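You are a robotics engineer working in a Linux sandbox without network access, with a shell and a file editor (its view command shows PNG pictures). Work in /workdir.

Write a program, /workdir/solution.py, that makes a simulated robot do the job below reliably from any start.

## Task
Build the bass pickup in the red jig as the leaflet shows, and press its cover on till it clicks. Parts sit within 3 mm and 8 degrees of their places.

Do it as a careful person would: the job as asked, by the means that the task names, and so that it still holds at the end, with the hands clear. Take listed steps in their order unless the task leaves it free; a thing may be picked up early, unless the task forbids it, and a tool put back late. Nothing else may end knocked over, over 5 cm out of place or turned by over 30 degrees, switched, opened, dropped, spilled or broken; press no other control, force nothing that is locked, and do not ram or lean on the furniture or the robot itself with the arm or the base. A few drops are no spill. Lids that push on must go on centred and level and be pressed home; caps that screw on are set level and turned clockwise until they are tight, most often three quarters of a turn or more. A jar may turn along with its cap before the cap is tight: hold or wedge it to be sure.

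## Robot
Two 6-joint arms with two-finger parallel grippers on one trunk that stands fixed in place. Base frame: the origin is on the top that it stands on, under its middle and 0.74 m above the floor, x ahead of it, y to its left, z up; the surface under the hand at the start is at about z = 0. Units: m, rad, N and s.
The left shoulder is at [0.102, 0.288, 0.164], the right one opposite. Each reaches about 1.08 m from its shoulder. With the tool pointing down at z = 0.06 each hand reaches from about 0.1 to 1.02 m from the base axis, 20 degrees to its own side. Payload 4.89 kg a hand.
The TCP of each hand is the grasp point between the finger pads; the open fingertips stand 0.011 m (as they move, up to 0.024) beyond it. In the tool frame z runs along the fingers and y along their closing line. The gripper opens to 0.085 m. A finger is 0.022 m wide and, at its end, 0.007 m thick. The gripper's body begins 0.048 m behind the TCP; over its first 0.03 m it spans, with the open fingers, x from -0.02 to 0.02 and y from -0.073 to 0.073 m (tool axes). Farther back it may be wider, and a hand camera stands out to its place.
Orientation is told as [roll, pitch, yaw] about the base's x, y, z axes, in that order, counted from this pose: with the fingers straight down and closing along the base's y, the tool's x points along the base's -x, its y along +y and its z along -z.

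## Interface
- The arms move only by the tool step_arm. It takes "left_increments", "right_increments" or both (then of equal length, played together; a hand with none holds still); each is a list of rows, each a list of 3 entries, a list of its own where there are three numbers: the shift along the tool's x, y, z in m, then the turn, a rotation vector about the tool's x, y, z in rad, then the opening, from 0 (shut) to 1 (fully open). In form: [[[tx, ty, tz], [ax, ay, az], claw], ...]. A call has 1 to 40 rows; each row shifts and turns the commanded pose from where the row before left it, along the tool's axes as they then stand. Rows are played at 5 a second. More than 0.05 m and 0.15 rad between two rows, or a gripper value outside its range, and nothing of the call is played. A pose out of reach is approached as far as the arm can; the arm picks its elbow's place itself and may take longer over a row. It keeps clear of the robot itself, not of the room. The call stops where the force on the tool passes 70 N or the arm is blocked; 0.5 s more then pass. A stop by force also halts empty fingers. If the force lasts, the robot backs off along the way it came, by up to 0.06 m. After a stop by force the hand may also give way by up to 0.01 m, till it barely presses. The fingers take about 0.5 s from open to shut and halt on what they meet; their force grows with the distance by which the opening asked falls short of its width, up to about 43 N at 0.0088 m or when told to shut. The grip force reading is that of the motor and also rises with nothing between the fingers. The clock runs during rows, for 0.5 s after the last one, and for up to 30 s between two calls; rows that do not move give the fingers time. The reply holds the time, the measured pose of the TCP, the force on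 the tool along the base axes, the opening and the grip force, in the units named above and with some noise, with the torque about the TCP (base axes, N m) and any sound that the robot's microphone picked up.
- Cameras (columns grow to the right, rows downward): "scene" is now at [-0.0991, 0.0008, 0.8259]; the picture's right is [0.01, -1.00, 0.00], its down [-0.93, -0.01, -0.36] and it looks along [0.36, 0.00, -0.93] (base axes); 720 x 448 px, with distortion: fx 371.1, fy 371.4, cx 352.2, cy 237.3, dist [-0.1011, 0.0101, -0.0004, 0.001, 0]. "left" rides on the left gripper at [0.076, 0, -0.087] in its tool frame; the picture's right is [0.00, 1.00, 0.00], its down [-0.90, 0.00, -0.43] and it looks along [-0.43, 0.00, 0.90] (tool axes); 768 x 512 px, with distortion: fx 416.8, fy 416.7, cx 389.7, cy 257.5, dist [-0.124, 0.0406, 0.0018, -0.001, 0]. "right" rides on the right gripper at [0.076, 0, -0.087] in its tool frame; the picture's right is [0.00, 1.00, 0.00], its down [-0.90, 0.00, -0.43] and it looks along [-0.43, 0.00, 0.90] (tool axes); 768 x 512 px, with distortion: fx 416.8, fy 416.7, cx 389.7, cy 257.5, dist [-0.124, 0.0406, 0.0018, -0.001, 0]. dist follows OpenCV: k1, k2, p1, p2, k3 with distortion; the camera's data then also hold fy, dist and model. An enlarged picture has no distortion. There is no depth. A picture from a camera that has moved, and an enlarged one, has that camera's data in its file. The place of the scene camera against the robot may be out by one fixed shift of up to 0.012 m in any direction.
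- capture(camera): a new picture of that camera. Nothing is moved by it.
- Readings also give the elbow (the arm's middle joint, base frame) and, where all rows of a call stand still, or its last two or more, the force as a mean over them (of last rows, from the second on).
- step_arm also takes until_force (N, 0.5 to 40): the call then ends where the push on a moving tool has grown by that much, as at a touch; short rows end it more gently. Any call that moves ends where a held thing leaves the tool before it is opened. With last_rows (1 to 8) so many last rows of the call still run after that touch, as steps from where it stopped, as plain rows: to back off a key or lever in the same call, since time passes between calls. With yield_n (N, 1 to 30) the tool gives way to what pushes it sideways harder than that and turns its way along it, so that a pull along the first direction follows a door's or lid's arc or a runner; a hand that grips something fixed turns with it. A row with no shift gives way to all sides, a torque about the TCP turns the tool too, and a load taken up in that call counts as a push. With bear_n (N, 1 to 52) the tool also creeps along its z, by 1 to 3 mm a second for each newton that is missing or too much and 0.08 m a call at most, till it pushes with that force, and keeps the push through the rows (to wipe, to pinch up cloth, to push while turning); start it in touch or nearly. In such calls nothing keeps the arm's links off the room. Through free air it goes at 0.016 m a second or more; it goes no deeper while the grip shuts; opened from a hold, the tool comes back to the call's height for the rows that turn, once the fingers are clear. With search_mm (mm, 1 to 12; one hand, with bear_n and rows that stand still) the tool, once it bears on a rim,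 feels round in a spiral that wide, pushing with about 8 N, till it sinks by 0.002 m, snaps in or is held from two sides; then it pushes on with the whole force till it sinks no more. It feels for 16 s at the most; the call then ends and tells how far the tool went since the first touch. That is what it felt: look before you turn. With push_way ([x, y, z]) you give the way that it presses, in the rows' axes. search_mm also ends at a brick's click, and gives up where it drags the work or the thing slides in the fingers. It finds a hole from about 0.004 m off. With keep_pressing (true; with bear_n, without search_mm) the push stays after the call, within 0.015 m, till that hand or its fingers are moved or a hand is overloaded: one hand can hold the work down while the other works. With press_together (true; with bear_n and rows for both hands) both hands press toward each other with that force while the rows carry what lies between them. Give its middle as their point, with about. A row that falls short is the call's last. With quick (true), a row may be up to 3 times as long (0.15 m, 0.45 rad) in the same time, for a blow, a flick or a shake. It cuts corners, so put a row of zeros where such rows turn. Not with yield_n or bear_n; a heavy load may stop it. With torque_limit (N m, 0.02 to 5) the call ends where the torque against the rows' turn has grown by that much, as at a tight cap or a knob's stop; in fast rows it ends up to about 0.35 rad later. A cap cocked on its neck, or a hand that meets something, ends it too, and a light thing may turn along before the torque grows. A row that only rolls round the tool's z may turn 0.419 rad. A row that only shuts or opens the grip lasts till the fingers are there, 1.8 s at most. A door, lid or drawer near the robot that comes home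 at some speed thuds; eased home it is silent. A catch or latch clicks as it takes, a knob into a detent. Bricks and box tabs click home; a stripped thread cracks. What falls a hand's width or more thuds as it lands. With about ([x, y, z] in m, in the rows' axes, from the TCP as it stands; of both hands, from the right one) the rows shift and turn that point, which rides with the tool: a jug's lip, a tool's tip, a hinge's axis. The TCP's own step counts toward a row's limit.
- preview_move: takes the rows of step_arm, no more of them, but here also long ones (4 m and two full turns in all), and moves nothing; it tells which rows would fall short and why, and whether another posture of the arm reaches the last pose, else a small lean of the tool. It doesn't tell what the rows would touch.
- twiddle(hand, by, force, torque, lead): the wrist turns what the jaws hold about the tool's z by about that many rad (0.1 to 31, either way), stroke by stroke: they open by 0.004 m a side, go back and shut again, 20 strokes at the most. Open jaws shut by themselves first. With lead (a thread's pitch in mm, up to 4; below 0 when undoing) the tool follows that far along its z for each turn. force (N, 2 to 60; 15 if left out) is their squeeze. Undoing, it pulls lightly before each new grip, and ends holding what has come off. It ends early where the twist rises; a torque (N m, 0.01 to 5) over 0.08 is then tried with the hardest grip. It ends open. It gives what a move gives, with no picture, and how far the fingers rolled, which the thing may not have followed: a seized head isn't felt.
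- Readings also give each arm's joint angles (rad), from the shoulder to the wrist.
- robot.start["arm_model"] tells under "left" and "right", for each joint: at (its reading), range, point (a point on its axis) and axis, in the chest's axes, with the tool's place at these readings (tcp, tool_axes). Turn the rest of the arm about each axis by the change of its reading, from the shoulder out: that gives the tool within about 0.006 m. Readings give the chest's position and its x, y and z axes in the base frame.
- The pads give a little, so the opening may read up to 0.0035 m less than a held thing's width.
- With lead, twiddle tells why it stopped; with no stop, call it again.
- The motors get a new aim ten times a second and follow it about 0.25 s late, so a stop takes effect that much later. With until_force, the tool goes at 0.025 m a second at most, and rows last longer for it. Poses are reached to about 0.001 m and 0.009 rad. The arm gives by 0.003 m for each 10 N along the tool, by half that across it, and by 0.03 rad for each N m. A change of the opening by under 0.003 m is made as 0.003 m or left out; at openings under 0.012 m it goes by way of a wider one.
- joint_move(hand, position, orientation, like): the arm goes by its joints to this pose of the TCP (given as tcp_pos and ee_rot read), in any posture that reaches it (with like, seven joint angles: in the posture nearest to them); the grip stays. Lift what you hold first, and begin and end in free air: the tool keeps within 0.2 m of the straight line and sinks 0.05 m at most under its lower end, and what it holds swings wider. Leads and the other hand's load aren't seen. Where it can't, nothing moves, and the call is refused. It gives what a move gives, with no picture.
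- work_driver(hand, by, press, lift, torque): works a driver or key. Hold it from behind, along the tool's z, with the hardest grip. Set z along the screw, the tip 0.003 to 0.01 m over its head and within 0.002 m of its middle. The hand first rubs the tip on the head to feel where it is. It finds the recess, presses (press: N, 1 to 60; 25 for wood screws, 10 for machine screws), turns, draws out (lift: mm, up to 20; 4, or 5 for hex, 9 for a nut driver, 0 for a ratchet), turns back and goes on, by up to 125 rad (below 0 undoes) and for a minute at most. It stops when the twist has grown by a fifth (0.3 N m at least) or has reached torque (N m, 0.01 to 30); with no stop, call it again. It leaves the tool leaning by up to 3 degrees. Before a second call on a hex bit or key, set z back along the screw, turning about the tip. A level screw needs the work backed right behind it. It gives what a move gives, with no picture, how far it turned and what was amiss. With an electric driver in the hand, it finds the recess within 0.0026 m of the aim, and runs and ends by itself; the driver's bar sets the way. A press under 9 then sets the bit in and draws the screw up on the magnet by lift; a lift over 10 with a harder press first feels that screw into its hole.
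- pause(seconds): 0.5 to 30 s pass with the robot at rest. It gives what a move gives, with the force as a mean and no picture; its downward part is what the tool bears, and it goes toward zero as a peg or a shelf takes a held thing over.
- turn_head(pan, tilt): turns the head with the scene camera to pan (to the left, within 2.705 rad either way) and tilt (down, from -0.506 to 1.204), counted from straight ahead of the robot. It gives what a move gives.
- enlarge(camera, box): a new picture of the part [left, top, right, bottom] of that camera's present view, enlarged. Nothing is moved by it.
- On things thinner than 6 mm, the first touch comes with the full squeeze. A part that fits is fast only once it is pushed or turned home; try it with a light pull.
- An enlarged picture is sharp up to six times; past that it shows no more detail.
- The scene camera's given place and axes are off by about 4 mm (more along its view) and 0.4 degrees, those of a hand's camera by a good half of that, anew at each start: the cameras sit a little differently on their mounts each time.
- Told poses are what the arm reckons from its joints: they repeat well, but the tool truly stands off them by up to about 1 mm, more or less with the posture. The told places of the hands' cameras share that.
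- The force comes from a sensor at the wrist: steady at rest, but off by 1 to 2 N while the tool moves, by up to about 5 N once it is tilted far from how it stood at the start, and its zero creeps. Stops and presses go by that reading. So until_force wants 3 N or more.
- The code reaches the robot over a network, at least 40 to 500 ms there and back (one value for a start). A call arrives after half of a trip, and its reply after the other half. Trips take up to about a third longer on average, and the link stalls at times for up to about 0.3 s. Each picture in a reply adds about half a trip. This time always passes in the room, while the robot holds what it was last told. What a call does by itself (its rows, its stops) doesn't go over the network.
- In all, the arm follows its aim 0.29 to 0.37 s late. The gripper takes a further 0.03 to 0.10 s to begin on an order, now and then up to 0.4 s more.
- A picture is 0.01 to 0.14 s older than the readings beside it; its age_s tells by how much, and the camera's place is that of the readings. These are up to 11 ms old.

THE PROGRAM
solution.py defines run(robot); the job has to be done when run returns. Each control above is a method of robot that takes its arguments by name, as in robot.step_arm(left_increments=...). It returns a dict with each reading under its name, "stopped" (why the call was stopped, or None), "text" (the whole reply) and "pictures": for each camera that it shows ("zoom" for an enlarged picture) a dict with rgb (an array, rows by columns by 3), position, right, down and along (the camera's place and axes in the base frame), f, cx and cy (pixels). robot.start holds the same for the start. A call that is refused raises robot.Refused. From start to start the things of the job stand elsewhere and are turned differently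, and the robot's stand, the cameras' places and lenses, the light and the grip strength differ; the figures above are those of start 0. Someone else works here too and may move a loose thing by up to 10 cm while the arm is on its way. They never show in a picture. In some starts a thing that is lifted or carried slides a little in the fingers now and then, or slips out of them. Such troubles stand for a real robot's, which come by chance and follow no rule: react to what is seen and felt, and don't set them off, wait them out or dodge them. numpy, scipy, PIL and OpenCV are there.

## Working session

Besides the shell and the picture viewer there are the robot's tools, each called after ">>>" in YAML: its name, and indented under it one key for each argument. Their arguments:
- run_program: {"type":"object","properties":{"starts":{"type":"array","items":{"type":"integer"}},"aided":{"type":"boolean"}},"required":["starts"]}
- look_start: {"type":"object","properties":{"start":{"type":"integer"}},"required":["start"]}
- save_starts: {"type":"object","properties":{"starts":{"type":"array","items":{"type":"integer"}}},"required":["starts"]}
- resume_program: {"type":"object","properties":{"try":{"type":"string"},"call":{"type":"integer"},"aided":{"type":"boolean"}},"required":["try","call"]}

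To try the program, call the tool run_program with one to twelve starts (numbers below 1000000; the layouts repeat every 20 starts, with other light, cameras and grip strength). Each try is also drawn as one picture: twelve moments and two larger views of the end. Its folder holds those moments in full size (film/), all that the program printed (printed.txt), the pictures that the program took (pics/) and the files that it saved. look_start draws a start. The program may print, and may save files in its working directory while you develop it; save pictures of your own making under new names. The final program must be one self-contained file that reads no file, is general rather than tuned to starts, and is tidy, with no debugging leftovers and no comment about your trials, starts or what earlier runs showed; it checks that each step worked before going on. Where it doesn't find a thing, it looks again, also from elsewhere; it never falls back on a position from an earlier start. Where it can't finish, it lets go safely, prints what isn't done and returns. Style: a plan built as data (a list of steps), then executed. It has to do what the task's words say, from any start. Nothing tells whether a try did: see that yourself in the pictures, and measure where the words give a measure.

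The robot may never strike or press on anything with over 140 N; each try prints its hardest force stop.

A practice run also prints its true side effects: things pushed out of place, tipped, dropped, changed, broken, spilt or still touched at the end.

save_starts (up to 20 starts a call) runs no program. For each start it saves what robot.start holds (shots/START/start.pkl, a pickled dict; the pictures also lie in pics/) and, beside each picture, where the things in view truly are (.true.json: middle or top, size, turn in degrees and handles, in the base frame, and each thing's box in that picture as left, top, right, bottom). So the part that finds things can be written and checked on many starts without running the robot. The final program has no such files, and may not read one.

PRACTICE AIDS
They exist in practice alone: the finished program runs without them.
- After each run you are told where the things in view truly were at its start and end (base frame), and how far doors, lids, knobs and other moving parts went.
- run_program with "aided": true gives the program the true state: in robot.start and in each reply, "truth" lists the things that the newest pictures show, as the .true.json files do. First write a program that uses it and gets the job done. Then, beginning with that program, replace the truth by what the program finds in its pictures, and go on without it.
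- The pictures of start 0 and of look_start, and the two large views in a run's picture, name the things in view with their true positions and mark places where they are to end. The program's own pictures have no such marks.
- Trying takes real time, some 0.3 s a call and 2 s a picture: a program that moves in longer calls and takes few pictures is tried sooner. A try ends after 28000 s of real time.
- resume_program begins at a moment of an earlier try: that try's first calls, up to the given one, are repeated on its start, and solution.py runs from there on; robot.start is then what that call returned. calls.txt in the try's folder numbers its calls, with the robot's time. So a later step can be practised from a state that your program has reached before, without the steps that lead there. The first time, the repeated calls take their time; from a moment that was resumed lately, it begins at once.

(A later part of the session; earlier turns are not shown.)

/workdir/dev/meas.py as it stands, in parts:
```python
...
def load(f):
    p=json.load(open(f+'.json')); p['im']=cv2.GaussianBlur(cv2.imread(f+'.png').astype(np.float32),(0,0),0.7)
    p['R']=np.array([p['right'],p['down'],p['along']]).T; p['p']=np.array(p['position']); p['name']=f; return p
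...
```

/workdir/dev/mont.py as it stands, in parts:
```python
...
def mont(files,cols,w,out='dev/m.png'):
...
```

View /workdir/dev/m.png

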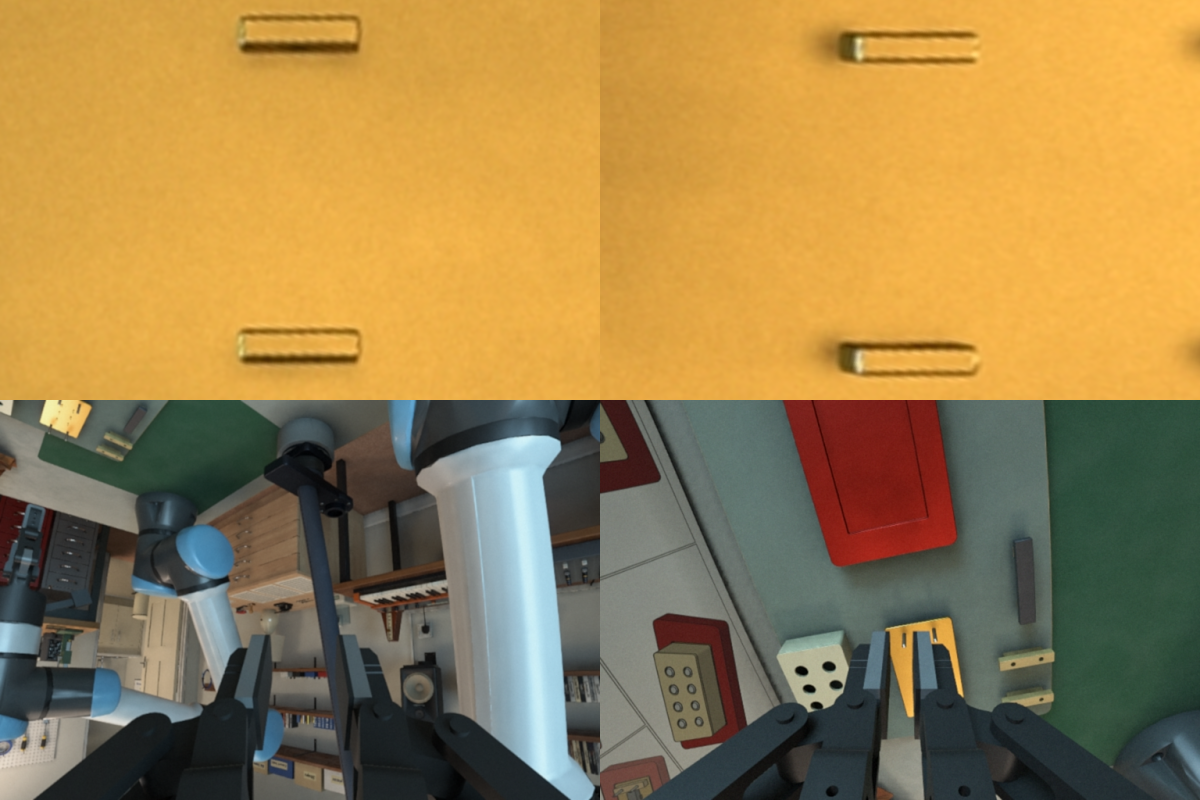

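```bash
mkdir -p /workdir/src; cd /workdir
cat > src/a_geometry.py <<'E'
"""Builds the bass pickup in the red jig, as the leaflet shows, and presses its cover on.

The hand cameras find the jig and the parts by fitting edge models of them. Each grasp and each
path is checked against a model of the bench, and each step is checked by touch and by sight.
Lengths are in mm, angles in rad, and a pose is a 4 x 4 matrix.
"""
import itertools
from dataclasses import dataclass, field
from functools import lru_cache

import cv2
import numpy as np
from scipy import fft
from scipy.optimize import least_squares
from scipy.spatial.transform import Rotation


class Setback(Exception):
    """An attempt has failed; the step may be tried again."""


# ---------------------------------------------------------------- geometry

def frame(x=0.0, y=0.0, z=0.0, yaw=0.0, pitch=0.0, roll=0.0):
    pose = np.eye(4)
    pose[:3, :3] = Rotation.from_euler("ZYX", [yaw, pitch, roll]).as_matrix()
    pose[:3, 3] = x, y, z
    return pose


def twisted(twist):
    """The pose given by a shift and a rotation vector."""
    pose = np.eye(4)
    pose[:3, :3] = Rotation.from_rotvec(twist[3:]).as_matrix()
    pose[:3, 3] = twist[:3]
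    return pose


def twist_of(pose):
    return np.r_[pose[:3, 3], Rotation.from_matrix(pose[:3, :3]).as_rotvec()]


def inverse(pose):
    return np.linalg.inv(pose)


def carried(pose, points):
    return np.asarray(points, float) @ pose[:3, :3].T + pose[:3, 3]


def shifted(pose, shift):
    moved = pose.copy()
    moved[:3, 3] += shift
    return moved


def raised(pose, height):
    return shifted(pose, (0, 0, height))


def yaw_of(pose):
    return np.arctan2(pose[1, 0], pose[0, 0])


def tilt_of(pose):
    return np.arccos(np.clip(abs(pose[2, 2]), 0, 1))


def levelled(pose):
    return frame(*pose[:3, 3], yaw=yaw_of(pose))


def distance(a, b):
    return np.linalg.norm(a[:3, 3] - b[:3, 3])


def unit(vectors):
    return vectors / np.maximum(np.linalg.norm(vectors, axis=-1, keepdims=True), 1e-9)


def line_between(a, b, step, turn=0.13):
    """Poses on the straight way from a to b, without a."""
    twist = twist_of(inverse(a) @ b)
    count = int(np.ceil(max(np.linalg.norm(twist[:3]) / step, np.linalg.norm(twist[3:]) / turn, 1)))
    return [a @ twisted(twist * k / count) for k in range(1, count + 1)]


@dataclass(eq=False)
class Solid:
    """A block about the origin of its pose; its upright edges may be rounded."""
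    pose: np.ndarray
    half: np.ndarray
    corner: float = 0.0

    def moved(self, pose):
        return Solid(pose @ self.pose, self.half, self.corner)

    def distance_to(self, points):
        out = np.abs((points - self.pose[:3, 3]) @ self.pose[:3, :3]) - self.half
        x, y, z = out[..., 0] + self.corner, out[..., 1] + self.corner, out[..., 2]
        flat = np.hypot(np.maximum(x, 0), np.maximum(y, 0)) + np.minimum(np.maximum(x, y), 0) - self.corner
        return np.hypot(np.maximum(flat, 0), np.maximum(z, 0)) + np.minimum(np.maximum(flat, z), 0)

    def hides(self, eye, points):
        """Tells for each point whether the block lies between it and the eye."""
        start = (eye - self.pose[:3, 3]) @ self.pose[:3, :3]
        way = (points - eye) @ self.pose[:3, :3] + 1e-9
        a, b = (-self.half - start) / way, (self.half - start) / way
        enters, leaves = np.minimum(a, b).max(-1), np.maximum(a, b).min(-1)
        return (enters < leaves) & (enters < 0.99) & (leaves > 0)

    def skin(self, spacing):
        """Points on the surface, as balls of no radius."""
        axes = [np.linspace(-h, h, int(np.ceil(2 * h / spacing)) + 1) for h in self.half]
        points = np.stack(np.meshgrid(*axes), -1).reshape(-1, 3)
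        points = points[(np.abs(points) > self.half - 1e-6).any(1)]
        core = np.clip(points[:, :2], self.corner - self.half[:2], self.half[:2] - self.corner)
        beyond = points[:, :2] - core
        points[:, :2] = core + unit(beyond) * np.minimum(np.linalg.norm(beyond, axis=1), self.corner)[:, None]
        return np.c_[carried(self.pose, points), np.zeros(len(points))]


def block(xs, ys, zs, corner=0.0):
    low, high = np.sort(np.array([xs, ys, zs], float)).T
    return Solid(frame(*(low + high) / 2), (high - low) / 2, corner)


def strut(a, b, width, thickness):
    """A block from point a to point b of the y-z plane."""
    (ya, za), (yb, zb) = a, b
    pose = frame(0, (ya + yb) / 2, (za + zb) / 2, roll=np.arctan2(zb - za, yb - ya))
    return Solid(pose, np.array([width, np.hypot(yb - ya, zb - za) + thickness, thickness]) / 2)


def clearance(balls, solids, enough=40.0):
    """The least distance between the balls (x, y, z, radius) and the solids."""
    balls = balls.reshape(-1, 4)
    low, high = (balls[:, :3] - balls[:, 3:]).min(0), (balls[:, :3] + balls[:, 3:]).max(0)
    least = enough
    for solid in solids:
        span = np.abs(solid.pose[:3, :3]) @ solid.half + max(least, 0)
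        if (solid.pose[:3, 3] + span > low).all() and (solid.pose[:3, 3] - span < high).all():
            least = min(least, (solid.distance_to(balls[:, :3]) - balls[:, 3]).min())
    return least
E
cat > src/d_robot.py <<'E'


# ---------------------------------------------------------------- the robot's shape and joints

DOWN = np.diag([-1.0, 1.0, -1.0, 1.0])
LENS = twisted([75.8, 0, -87.1, 0, 0, 0]) @ frame(pitch=-0.445) @ frame(yaw=np.pi / 2)
FULL_GAP = 85.2
SHOULDER = np.array([60.0, -420.0, 164.0])
UPPER_ARM, FOREARM, SIDESTEP, WRIST, HAND = 425.0, 392.0, 134.0, 100.0, 242.0
JOINT_LOW = np.array([-2.9, -1.6, 0.15, -1.1, 0.3, -2.95])
JOINT_HIGH = np.array([2.9, 1.9, 2.83, 4.7, 2.85, 2.95])
MAST = [block((-48, 48), (-48, 48), (0, 70), 48), block((-100, 72), (-34, 34), (60, 122), 15),
        Solid(frame(-85, 0, 470, pitch=-0.2), np.array([24.0, 24.0, 380.0]), 24)]


def finger_reach(gap):
    """How far the fingertips stand beyond the TCP."""
    return np.sqrt(57.15 ** 2 - (gap / 2 - 5) ** 2) - 33.0


@lru_cache(maxsize=None)
def fingers(gap):
    """The pads, backs and links of both fingers, in the tool frame."""
    tip, inner = finger_reach(gap), gap / 2
    swing = np.arcsin(37.6 / 57.15) - np.arcsin((inner - 5) / 57.15)
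    knuckle, crank = (inner + 8, tip - 45), (30.6 + 32 * np.cos(swing - 0.13), -84.5 + 32 * np.sin(swing - 0.13))
    solids = []
    for side in (-1, 1):
        def at(y, z):
            return side * y, z
        solids += [block((-11, 11), (side * inner, side * (inner + back)), (tip - start, tip - end))
                   for back, start, end in ((7.5, 0, 10), (11, 10, 19), (15, 19, 45))]
        solids += [strut(at(*knuckle), at(12.7, -78), 39, 13),
                   strut(at(inner + 25, tip - 51), at(*crank), 28, 14),
                   strut(at(*knuckle), at(inner + 25, tip - 51), 28, 14)]
    return solids


@lru_cache(maxsize=None)
def hand_balls(gap):
    """Balls that cover the gripper and its camera, in the tool frame."""
    skins = [solid.skin(5.5 if solid.half[0] < 12 else 14) for solid in fingers(gap)]
    body = [(0, -22, -68, 22), (0, 22, -68, 22), (0, 0, -95, 42), (0, 0, -125, 40), (55, 0, -112, 14), (82, 0, -100, 25)]
    return np.vstack(skins + [body])


def mirrored(poses, side):
    """The left arm is the mirror image of the right one."""
    flip = np.array([1.0, -side, 1.0, 1.0])
    return poses * flip[:, None] * flip


def arm_axes(heading):
    zero = np.zeros_like(heading)
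    return np.stack([np.cos(heading), np.sin(heading), zero], -1), np.stack([-np.sin(heading), np.cos(heading), zero], -1)


def joints_for(poses, side):
    """Joint angles, elbow up, for an array of tool poses; NaN where there are none."""
    poses = mirrored(np.asarray(poses).reshape(-1, 4, 4), side)
    along = poses[:, :3, 2]
    wrist = poses[:, :3, 3] - HAND * along - SHOULDER
    with np.errstate(invalid="ignore"):
        heading = np.arctan2(wrist[:, 1], wrist[:, 0]) - np.arcsin(SIDESTEP / np.hypot(wrist[:, 0], wrist[:, 1]))
        ahead, aside = arm_axes(heading)
        link = unit(np.cross(along, aside))
        out, up = ((wrist - WRIST * link) * ahead).sum(1), (wrist - WRIST * link)[:, 2]
        elbow = np.arccos((out ** 2 + up ** 2 - UPPER_ARM ** 2 - FOREARM ** 2) / (2 * UPPER_ARM * FOREARM))
    lift = np.arctan2(out, up) - np.arctan2(FOREARM * np.sin(elbow), UPPER_ARM + FOREARM * np.cos(elbow))
    nod = lift + elbow + np.arctan2(link[:, 2], (link * ahead).sum(1))
    lean = np.arccos(np.clip((along * aside).sum(1), -1, 1))
    roll = np.arctan2((link * poses[:, :3, 1]).sum(1), -(link * poses[:, :3, 0]).sum(1))
    return np.stack([heading, lift, elbow, nod, lean, roll], 1)


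def posture(joints, side):
    """The tool poses at these joint angles, and balls that cover the arm from shoulder to flange."""
    heading, lift, elbow, nod, lean, roll = joints.T
    ahead, aside = arm_axes(heading)

    def pointing(angle):
        return ahead * np.sin(angle)[:, None] + np.outer(np.cos(angle), [0, 0, 1])

    bend = SHOULDER + UPPER_ARM * pointing(lift)
    end = bend + FOREARM * pointing(lift + elbow)
    link = pointing(lift + elbow - nod + np.pi / 2)
    wrist = end + SIDESTEP * aside + WRIST * link
    along = aside * np.cos(lean)[:, None] + np.cross(aside, link) * np.sin(lean)[:, None]
    across = np.cross(link, along) * np.sin(roll)[:, None] - link * np.cos(roll)[:, None]
    across = across - 2 * np.cross(link, along) * np.sin(roll)[:, None]
    poses = np.tile(np.eye(4), (len(joints), 1, 1))
    poses[:, :3] = np.stack([across, np.cross(along, across), along, wrist + HAND * along], 2)
    limbs = [(SHOULDER + 40 * aside, SHOULDER + 158 * aside, 60, 5),
             (SHOULDER + 138 * aside, bend + 138 * aside, 52, 12),
             (bend + 27 * aside, bend + 147 * aside, 56, 4),
             (bend + 7 * aside, end + 7 * aside, 40, 12),
             (end - 13 * aside, end + SIDESTEP * aside, 42, 6),
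             (wrist - 110 * link, wrist + 10 * link, 42, 5),
             (wrist - 20 * along, wrist + 90 * along, 42, 5)]
    balls = np.stack([np.c_[a + (b - a) * k, np.full(len(joints), radius)]
                      for a, b, radius, count in limbs for k in np.linspace(0, 1, count)], 1)
    return mirrored(poses, side), balls * [1, -side, 1, 1]


def ball_gap(a, b):
    return (np.linalg.norm(a[:, :, None, :3] - b[:, None, :, :3], axis=3) - a[:, :, None, 3] - b[:, None, :, 3]).min((1, 2))


def placed_balls(poses, balls):
    centres = np.einsum("nij,kj->nki", poses[:, :3, :3], balls[:, :3]) + poses[:, None, :3, 3]
    return np.concatenate([centres, np.broadcast_to(balls[:, 3:], centres.shape[:2] + (1,))], 2)
E
cat > dev/t_kin.py <<'E'
exec(open('src/a_geometry.py').read()+open('src/d_robot.py').read())
import pickle
np.set_printoptions(precision=3,suppress=True,linewidth=200)
def tool(p,r):
    T=frame(*np.array(p)*1e3,yaw=r[2],pitch=r[1],roll=r[0])@DOWN; return T
for side,p,r,J in ((1,[0.2502,0.1,0.1501],[-0.012,0.801,-0.007],[0.438,0.127,1.976,1.353,1.255,0.311]),(-1,[0.2492,-0.1508,0.1498],[0.002,-0.002,2.601],[0.538,-0.368,2.384,2.012,1.571,-2.063]),(-1,[0.2991,-0.1502,0.2482],[-0.003,0.096,0.003],[0.438,-0.318,2.068,1.662,1.534,0.433])):
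    T=tool(p,r); q=joints_for(T,side); print(q[0],J,abs(posture(q,side)[0][0]-T).max())
import sys; sys.path.insert(0,'dev'); from mont import mont; import json
def cam(f):
    p=json.load(open(f+'.json')); C=np.eye(4); C[:3,:3]=np.array([p['right'],p['down'],p['along']]).T; C[:3,3]=np.array(p['position'])*1e3; return p,C
def draw(f,balls,im=None):
    p,C=cam(f); im=cv2.imread(f+'.png') if im is None else im; c=carried(inverse(C),balls[:,:3]); x=c[:,:2]/c[:,2:]
    if 'dist' in p: r2=(x**2).sum(1,keepdims=True); x=x*(1+p['dist'][0]*r2+p['dist'][1]*r2**2)
    for u,z,r in zip(x*p['f']+[p['cx'],p['cy']],c[:,2],balls[:,3]):
        if z>30 and abs(u).max()<3000: cv2.circle(im,(int(u[0]),int(u[1])),int(r*p['f']/z),(0,255,0),1)
    return im
d='runs/009_start1/pics/'; ims=[]
for a,b,g in (('083_zoom','084_left',85),('089_zoom','090_left',8.5)):
    T=cam(d+b)[1]@inverse(LENS); B=placed_balls(T[None],hand_balls(g))[0]
    ims.append(draw(d+a,np.vstack([B,posture(joints_for(T,1),1)[1][0]])))
M=np.vstack([s.skin(14) for s in MAST])
ims+=[draw('runs/010_start1/pics/019_right',M),draw('runs/004_start0/pics/014_left',M),draw('runs/004_start0/pics/018_scene',M)]
ims.append(draw(d+'090_left',hand_balls(8.5)[:-6]@np.eye(4) if 0 else placed_balls(T[None],hand_balls(8.5)[:-6])[0]))
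mont(ims,2,740)
E
python3 dev/t_kin.py
```

```text
[0.438 0.127 1.977 1.354 1.255 0.311] [0.438, 0.127, 1.976, 1.353, 1.255, 0.311] 0.5812996994845213
[ 0.538 -0.368  2.383  2.012  1.57  -2.063] [0.538, -0.368, 2.384, 2.012, 1.571, -2.063] 1.513587440991053
[ 0.437 -0.319  2.068  1.661  1.533  0.433] [0.438, -0.318, 2.068, 1.662, 1.534, 0.433] 0.7602180005905392
```

View /workdir/dev/m.png

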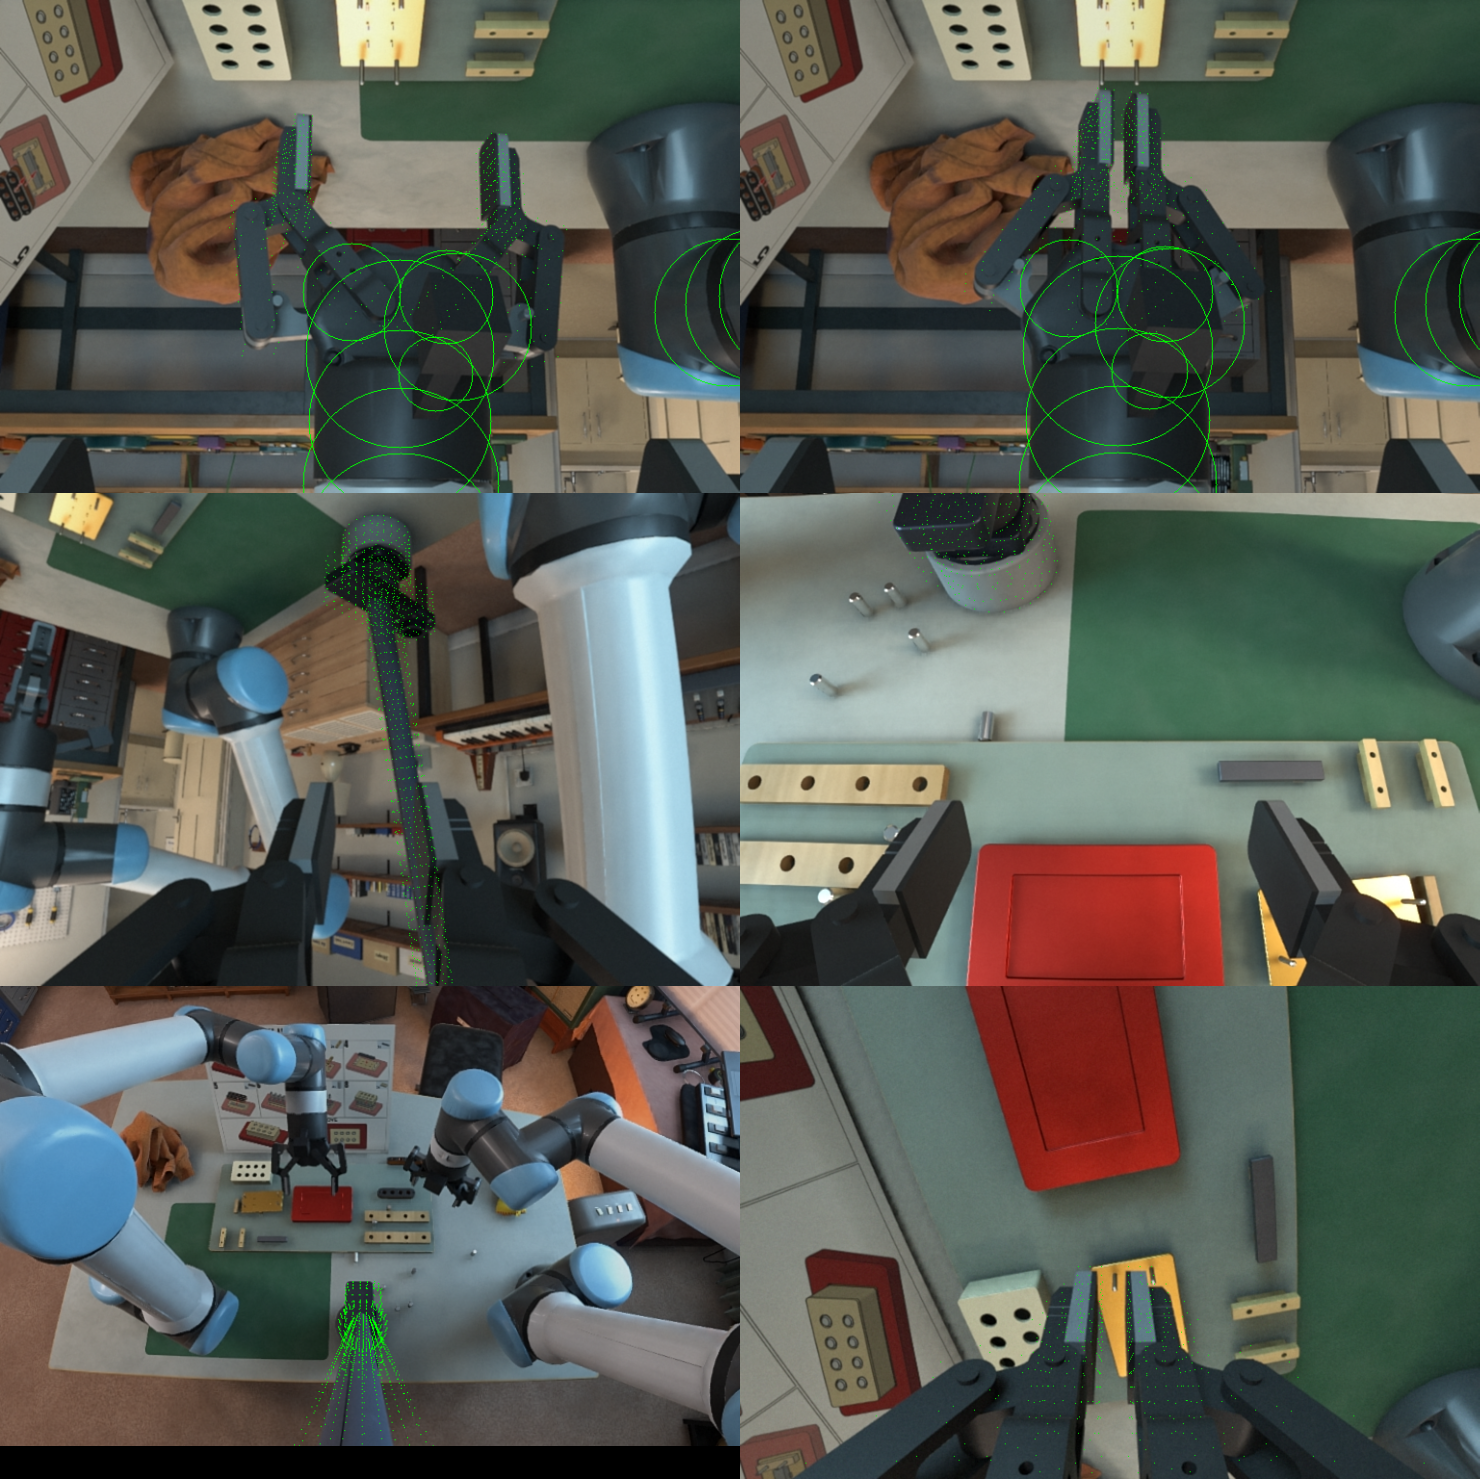

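```bash
cd /workdir && ls -la . src dev runs && cat src/a_geometry.py src/d_robot.py
```

```text
.:
total 40
drwxr-xr-x  8 agent agent 4096 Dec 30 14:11 .
drwxr-xr-x 22 root  root  4096 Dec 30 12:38 ..
drwxr-xr-x  2 agent agent 4096 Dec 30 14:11 dev
drwxr-xr-x  2 agent agent 4096 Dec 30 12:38 pics
drwxr-xr-x 31 agent agent 4096 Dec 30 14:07 runs
drwxr-xr-x 22 agent agent 4096 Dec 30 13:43 shots
-rw-r--r--  1 agent agent 3731 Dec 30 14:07 solution.py
drwxr-xr-x  2 agent agent 4096 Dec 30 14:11 src
drwxr-xr-x  3 agent agent 4096 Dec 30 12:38 start0

dev:
total 2844
drwxr-xr-x 2 agent agent    4096 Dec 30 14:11 .
drwxr-xr-x 8 agent agent    4096 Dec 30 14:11 ..
-rw-r--r-- 1 agent agent     176 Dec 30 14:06 heL.npy
-rw-r--r-- 1 agent agent   62621 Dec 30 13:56 layouts.json
-rw-r--r-- 1 agent agent    1528 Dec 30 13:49 lib0.py
-rw-r--r-- 1 agent agent    2366 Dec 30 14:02 lib1.py
-rw-r--r-- 1 agent agent 2801792 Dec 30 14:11 m.png
-rw-r--r-- 1 agent agent    2344 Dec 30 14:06 m1.py
-rw-r--r-- 1 agent agent    1216 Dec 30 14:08 m2.py
-rw-r--r-- 1 agent agent    3630 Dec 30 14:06 meas.py
-rw-r--r-- 1 agent agent     685 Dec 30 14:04 mont.py
-rw-r--r-- 1 agent agent    1822 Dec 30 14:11 t_kin.py

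runs:
total 124
drwxr-xr-x 31 agent agent 4096 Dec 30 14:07 .
drwxr-xr-x  8 agent agent 4096 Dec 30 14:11 ..
drwxr-xr-x  3 agent agent 4096 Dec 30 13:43 002_start1
drwxr-xr-x  4 agent agent 4096 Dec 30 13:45 003_start0
drwxr-xr-x  4 agent agent 4096 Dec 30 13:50 004_start0
drwxr-xr-x  4 agent agent 4096 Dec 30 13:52 005_start0
drwxr-xr-x  4 agent agent 4096 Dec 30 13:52 005_start1
drwxr-xr-x  4 agent agent 4096 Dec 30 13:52 005_start2
drwxr-xr-x  4 agent agent 4096 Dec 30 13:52 005_start3
drwxr-xr-x  4 agent agent 4096 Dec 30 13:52 005_start4
drwxr-xr-x  4 agent agent 4096 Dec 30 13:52 005_start5
drwxr-xr-x  4 agent agent 4096 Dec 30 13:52 005_start6
drwxr-xr-x  4 agent agent 4096 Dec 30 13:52 005_start7
drwxr-xr-x  4 agent agent 4096 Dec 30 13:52 005_start8
drwxr-xr-x  4 agent agent 4096 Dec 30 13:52 005_start9
drwxr-xr-x  4 agent agent 4096 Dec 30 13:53 006_start10
drwxr-xr-x  4 agent agent 4096 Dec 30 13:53 006_start11
drwxr-xr-x  4 agent agent 4096 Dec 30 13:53 006_start12
drwxr-xr-x  4 agent agent 4096 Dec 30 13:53 006_start13
drwxr-xr-x  4 agent agent 4096 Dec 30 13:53 006_start14
drwxr-xr-x  4 agent agent 4096 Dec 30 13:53 006_start15
drwxr-xr-x  4 agent agent 4096 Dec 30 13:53 006_start16
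drwxr-xr-x  4 agent agent 4096 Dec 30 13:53 006_start17
drwxr-xr-x  4 agent agent 4096 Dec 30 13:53 006_start18
drwxr-xr-x  4 agent agent 4096 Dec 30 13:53 006_start19
drwxr-xr-x  4 agent agent 4096 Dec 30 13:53 006_start6
drwxr-xr-x  4 agent agent 4096 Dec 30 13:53 006_start8
drwxr-xr-x  4 agent agent 4096 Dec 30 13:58 007_start1
drwxr-xr-x  4 agent agent 4096 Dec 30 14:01 008_start2
drwxr-xr-x  4 agent agent 4096 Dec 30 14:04 009_start1
drwxr-xr-x  4 agent agent 4096 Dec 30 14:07 010_start1

src:
total 24
drwxr-xr-x 2 agent agent 4096 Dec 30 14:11 .
drwxr-xr-x 8 agent agent 4096 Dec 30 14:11 ..
-rw-r--r-- 1 agent agent 5069 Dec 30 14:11 a_geometry.py
-rw-r--r-- 1 agent agent 5435 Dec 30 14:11 d_robot.py
"""Builds the bass pickup in the red jig, as the leaflet shows, and presses its cover on.

The hand cameras find the jig and the parts by fitting edge models of them. Each grasp and each
path is checked against a model of the bench, and each step is checked by touch and by sight.
Lengths are in mm, angles in rad, and a pose is a 4 x 4 matrix.
"""
import itertools
from dataclasses import dataclass, field
from functools import lru_cache

import cv2
import numpy as np
from scipy import fft
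from scipy.optimize import least_squares
from scipy.spatial.transform import Rotation


class Setback(Exception):
    """An attempt has failed; the step may be tried again."""


# ---------------------------------------------------------------- geometry

def frame(x=0.0, y=0.0, z=0.0, yaw=0.0, pitch=0.0, roll=0.0):
    pose = np.eye(4)
    pose[:3, :3] = Rotation.from_euler("ZYX", [yaw, pitch, roll]).as_matrix()
    pose[:3, 3] = x, y, z
    return pose


def twisted(twist):
    """The pose given by a shift and a rotation vector."""
    pose = np.eye(4)
    pose[:3, :3] = Rotation.from_rotvec(twist[3:]).as_matrix()
    pose[:3, 3] = twist[:3]
    return pose


def twist_of(pose):
    return np.r_[pose[:3, 3], Rotation.from_matrix(pose[:3, :3]).as_rotvec()]


def inverse(pose):
    return np.linalg.inv(pose)


def carried(pose, points):
    return np.asarray(points, float) @ pose[:3, :3].T + pose[:3, 3]


def shifted(pose, shift):
    moved = pose.copy()
    moved[:3, 3] += shift
    return moved


def raised(pose, height):
    return shifted(pose, (0, 0, height))


def yaw_of(pose):
    return np.arctan2(pose[1, 0], pose[0, 0])


def tilt_of(pose):
    return np.arccos(np.clip(abs(pose[2, 2]), 0, 1))


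def levelled(pose):
    return frame(*pose[:3, 3], yaw=yaw_of(pose))


def distance(a, b):
    return np.linalg.norm(a[:3, 3] - b[:3, 3])


def unit(vectors):
    return vectors / np.maximum(np.linalg.norm(vectors, axis=-1, keepdims=True), 1e-9)


def line_between(a, b, step, turn=0.13):
    """Poses on the straight way from a to b, without a."""
    twist = twist_of(inverse(a) @ b)
    count = int(np.ceil(max(np.linalg.norm(twist[:3]) / step, np.linalg.norm(twist[3:]) / turn, 1)))
    return [a @ twisted(twist * k / count) for k in range(1, count + 1)]


@dataclass(eq=False)
class Solid:
    """A block about the origin of its pose; its upright edges may be rounded."""
    pose: np.ndarray
    half: np.ndarray
    corner: float = 0.0

    def moved(self, pose):
        return Solid(pose @ self.pose, self.half, self.corner)

    def distance_to(self, points):
        out = np.abs((points - self.pose[:3, 3]) @ self.pose[:3, :3]) - self.half
        x, y, z = out[..., 0] + self.corner, out[..., 1] + self.corner, out[..., 2]
        flat = np.hypot(np.maximum(x, 0), np.maximum(y, 0)) + np.minimum(np.maximum(x, y), 0) - self.corner
        return np.hypot(np.maximum(flat, 0), np.maximum(z, 0)) + np.minimum(np.maximum(flat, z), 0)

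    def hides(self, eye, points):
        """Tells for each point whether the block lies between it and the eye."""
        start = (eye - self.pose[:3, 3]) @ self.pose[:3, :3]
        way = (points - eye) @ self.pose[:3, :3] + 1e-9
        a, b = (-self.half - start) / way, (self.half - start) / way
        enters, leaves = np.minimum(a, b).max(-1), np.maximum(a, b).min(-1)
        return (enters < leaves) & (enters < 0.99) & (leaves > 0)

    def skin(self, spacing):
        """Points on the surface, as balls of no radius."""
        axes = [np.linspace(-h, h, int(np.ceil(2 * h / spacing)) + 1) for h in self.half]
        points = np.stack(np.meshgrid(*axes), -1).reshape(-1, 3)
        points = points[(np.abs(points) > self.half - 1e-6).any(1)]
        core = np.clip(points[:, :2], self.corner - self.half[:2], self.half[:2] - self.corner)
        beyond = points[:, :2] - core
        points[:, :2] = core + unit(beyond) * np.minimum(np.linalg.norm(beyond, axis=1), self.corner)[:, None]
        return np.c_[carried(self.pose, points), np.zeros(len(points))]


def block(xs, ys, zs, corner=0.0):
    low, high = np.sort(np.array([xs, ys, zs], float)).T
    return Solid(frame(*(low + high) / 2), (high - low) / 2, corner)


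def strut(a, b, width, thickness):
    """A block from point a to point b of the y-z plane."""
    (ya, za), (yb, zb) = a, b
    pose = frame(0, (ya + yb) / 2, (za + zb) / 2, roll=np.arctan2(zb - za, yb - ya))
    return Solid(pose, np.array([width, np.hypot(yb - ya, zb - za) + thickness, thickness]) / 2)


def clearance(balls, solids, enough=40.0):
    """The least distance between the balls (x, y, z, radius) and the solids."""
    balls = balls.reshape(-1, 4)
    low, high = (balls[:, :3] - balls[:, 3:]).min(0), (balls[:, :3] + balls[:, 3:]).max(0)
    least = enough
    for solid in solids:
        span = np.abs(solid.pose[:3, :3]) @ solid.half + max(least, 0)
        if (solid.pose[:3, 3] + span > low).all() and (solid.pose[:3, 3] - span < high).all():
            least = min(least, (solid.distance_to(balls[:, :3]) - balls[:, 3]).min())
    return least


# ---------------------------------------------------------------- the robot's shape and joints

DOWN = np.diag([-1.0, 1.0, -1.0, 1.0])
LENS = twisted([75.8, 0, -87.1, 0, 0, 0]) @ frame(pitch=-0.445) @ frame(yaw=np.pi / 2)
FULL_GAP = 85.2
SHOULDER = np.array([60.0, -420.0, 164.0])
UPPER_ARM, FOREARM, SIDESTEP, WRIST, HAND = 425.0, 392.0, 134.0, 100.0, 242.0
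JOINT_LOW = np.array([-2.9, -1.6, 0.15, -1.1, 0.3, -2.95])
JOINT_HIGH = np.array([2.9, 1.9, 2.83, 4.7, 2.85, 2.95])
MAST = [block((-48, 48), (-48, 48), (0, 70), 48), block((-100, 72), (-34, 34), (60, 122), 15),
        Solid(frame(-85, 0, 470, pitch=-0.2), np.array([24.0, 24.0, 380.0]), 24)]


def finger_reach(gap):
    """How far the fingertips stand beyond the TCP."""
    return np.sqrt(57.15 ** 2 - (gap / 2 - 5) ** 2) - 33.0


@lru_cache(maxsize=None)
def fingers(gap):
    """The pads, backs and links of both fingers, in the tool frame."""
    tip, inner = finger_reach(gap), gap / 2
    swing = np.arcsin(37.6 / 57.15) - np.arcsin((inner - 5) / 57.15)
    knuckle, crank = (inner + 8, tip - 45), (30.6 + 32 * np.cos(swing - 0.13), -84.5 + 32 * np.sin(swing - 0.13))
    solids = []
    for side in (-1, 1):
        def at(y, z):
            return side * y, z
        solids += [block((-11, 11), (side * inner, side * (inner + back)), (tip - start, tip - end))
                   for back, start, end in ((7.5, 0, 10), (11, 10, 19), (15, 19, 45))]
        solids += [strut(at(*knuckle), at(12.7, -78), 39, 13),
                   strut(at(inner + 25, tip - 51), at(*crank), 28, 14),
                   strut(at(*knuckle), at(inner + 25, tip - 51), 28, 14)]
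    return solids


@lru_cache(maxsize=None)
def hand_balls(gap):
    """Balls that cover the gripper and its camera, in the tool frame."""
    skins = [solid.skin(5.5 if solid.half[0] < 12 else 14) for solid in fingers(gap)]
    body = [(0, -22, -68, 22), (0, 22, -68, 22), (0, 0, -95, 42), (0, 0, -125, 40), (55, 0, -112, 14), (82, 0, -100, 25)]
    return np.vstack(skins + [body])


def mirrored(poses, side):
    """The left arm is the mirror image of the right one."""
    flip = np.array([1.0, -side, 1.0, 1.0])
    return poses * flip[:, None] * flip


def arm_axes(heading):
    zero = np.zeros_like(heading)
    return np.stack([np.cos(heading), np.sin(heading), zero], -1), np.stack([-np.sin(heading), np.cos(heading), zero], -1)


def joints_for(poses, side):
    """Joint angles, elbow up, for an array of tool poses; NaN where there are none."""
    poses = mirrored(np.asarray(poses).reshape(-1, 4, 4), side)
    along = poses[:, :3, 2]
    wrist = poses[:, :3, 3] - HAND * along - SHOULDER
    with np.errstate(invalid="ignore"):
        heading = np.arctan2(wrist[:, 1], wrist[:, 0]) - np.arcsin(SIDESTEP / np.hypot(wrist[:, 0], wrist[:, 1]))
        ahead, aside = arm_axes(heading)
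        link = unit(np.cross(along, aside))
        out, up = ((wrist - WRIST * link) * ahead).sum(1), (wrist - WRIST * link)[:, 2]
        elbow = np.arccos((out ** 2 + up ** 2 - UPPER_ARM ** 2 - FOREARM ** 2) / (2 * UPPER_ARM * FOREARM))
    lift = np.arctan2(out, up) - np.arctan2(FOREARM * np.sin(elbow), UPPER_ARM + FOREARM * np.cos(elbow))
    nod = lift + elbow + np.arctan2(link[:, 2], (link * ahead).sum(1))
    lean = np.arccos(np.clip((along * aside).sum(1), -1, 1))
    roll = np.arctan2((link * poses[:, :3, 1]).sum(1), -(link * poses[:, :3, 0]).sum(1))
    return np.stack([heading, lift, elbow, nod, lean, roll], 1)


def posture(joints, side):
    """The tool poses at these joint angles, and balls that cover the arm from shoulder to flange."""
    heading, lift, elbow, nod, lean, roll = joints.T
    ahead, aside = arm_axes(heading)

    def pointing(angle):
        return ahead * np.sin(angle)[:, None] + np.outer(np.cos(angle), [0, 0, 1])

    bend = SHOULDER + UPPER_ARM * pointing(lift)
    end = bend + FOREARM * pointing(lift + elbow)
    link = pointing(lift + elbow - nod + np.pi / 2)
    wrist = end + SIDESTEP * aside + WRIST * link
    along = aside * np.cos(lean)[:, None] + np.cross(aside, link) * np.sin(lean)[:, None]
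    across = np.cross(link, along) * np.sin(roll)[:, None] - link * np.cos(roll)[:, None]
    across = across - 2 * np.cross(link, along) * np.sin(roll)[:, None]
    poses = np.tile(np.eye(4), (len(joints), 1, 1))
    poses[:, :3] = np.stack([across, np.cross(along, across), along, wrist + HAND * along], 2)
    limbs = [(SHOULDER + 40 * aside, SHOULDER + 158 * aside, 60, 5),
             (SHOULDER + 138 * aside, bend + 138 * aside, 52, 12),
             (bend + 27 * aside, bend + 147 * aside, 56, 4),
             (bend + 7 * aside, end + 7 * aside, 40, 12),
             (end - 13 * aside, end + SIDESTEP * aside, 42, 6),
             (wrist - 110 * link, wrist + 10 * link, 42, 5),
             (wrist - 20 * along, wrist + 90 * along, 42, 5)]
    balls = np.stack([np.c_[a + (b - a) * k, np.full(len(joints), radius)]
                      for a, b, radius, count in limbs for k in np.linspace(0, 1, count)], 1)
    return mirrored(poses, side), balls * [1, -side, 1, 1]


def ball_gap(a, b):
    return (np.linalg.norm(a[:, :, None, :3] - b[:, None, :, :3], axis=3) - a[:, :, None, 3] - b[:, None, :, 3]).min((1, 2))


def placed_balls(poses, balls):
    centres = np.einsum("nij,kj->nki", poses[:, :3, :3], balls[:, :3]) + poses[:, None, :3, 3]
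    return np.concatenate([centres, np.broadcast_to(balls[:, 3:], centres.shape[:2] + (1,))], 2)
```

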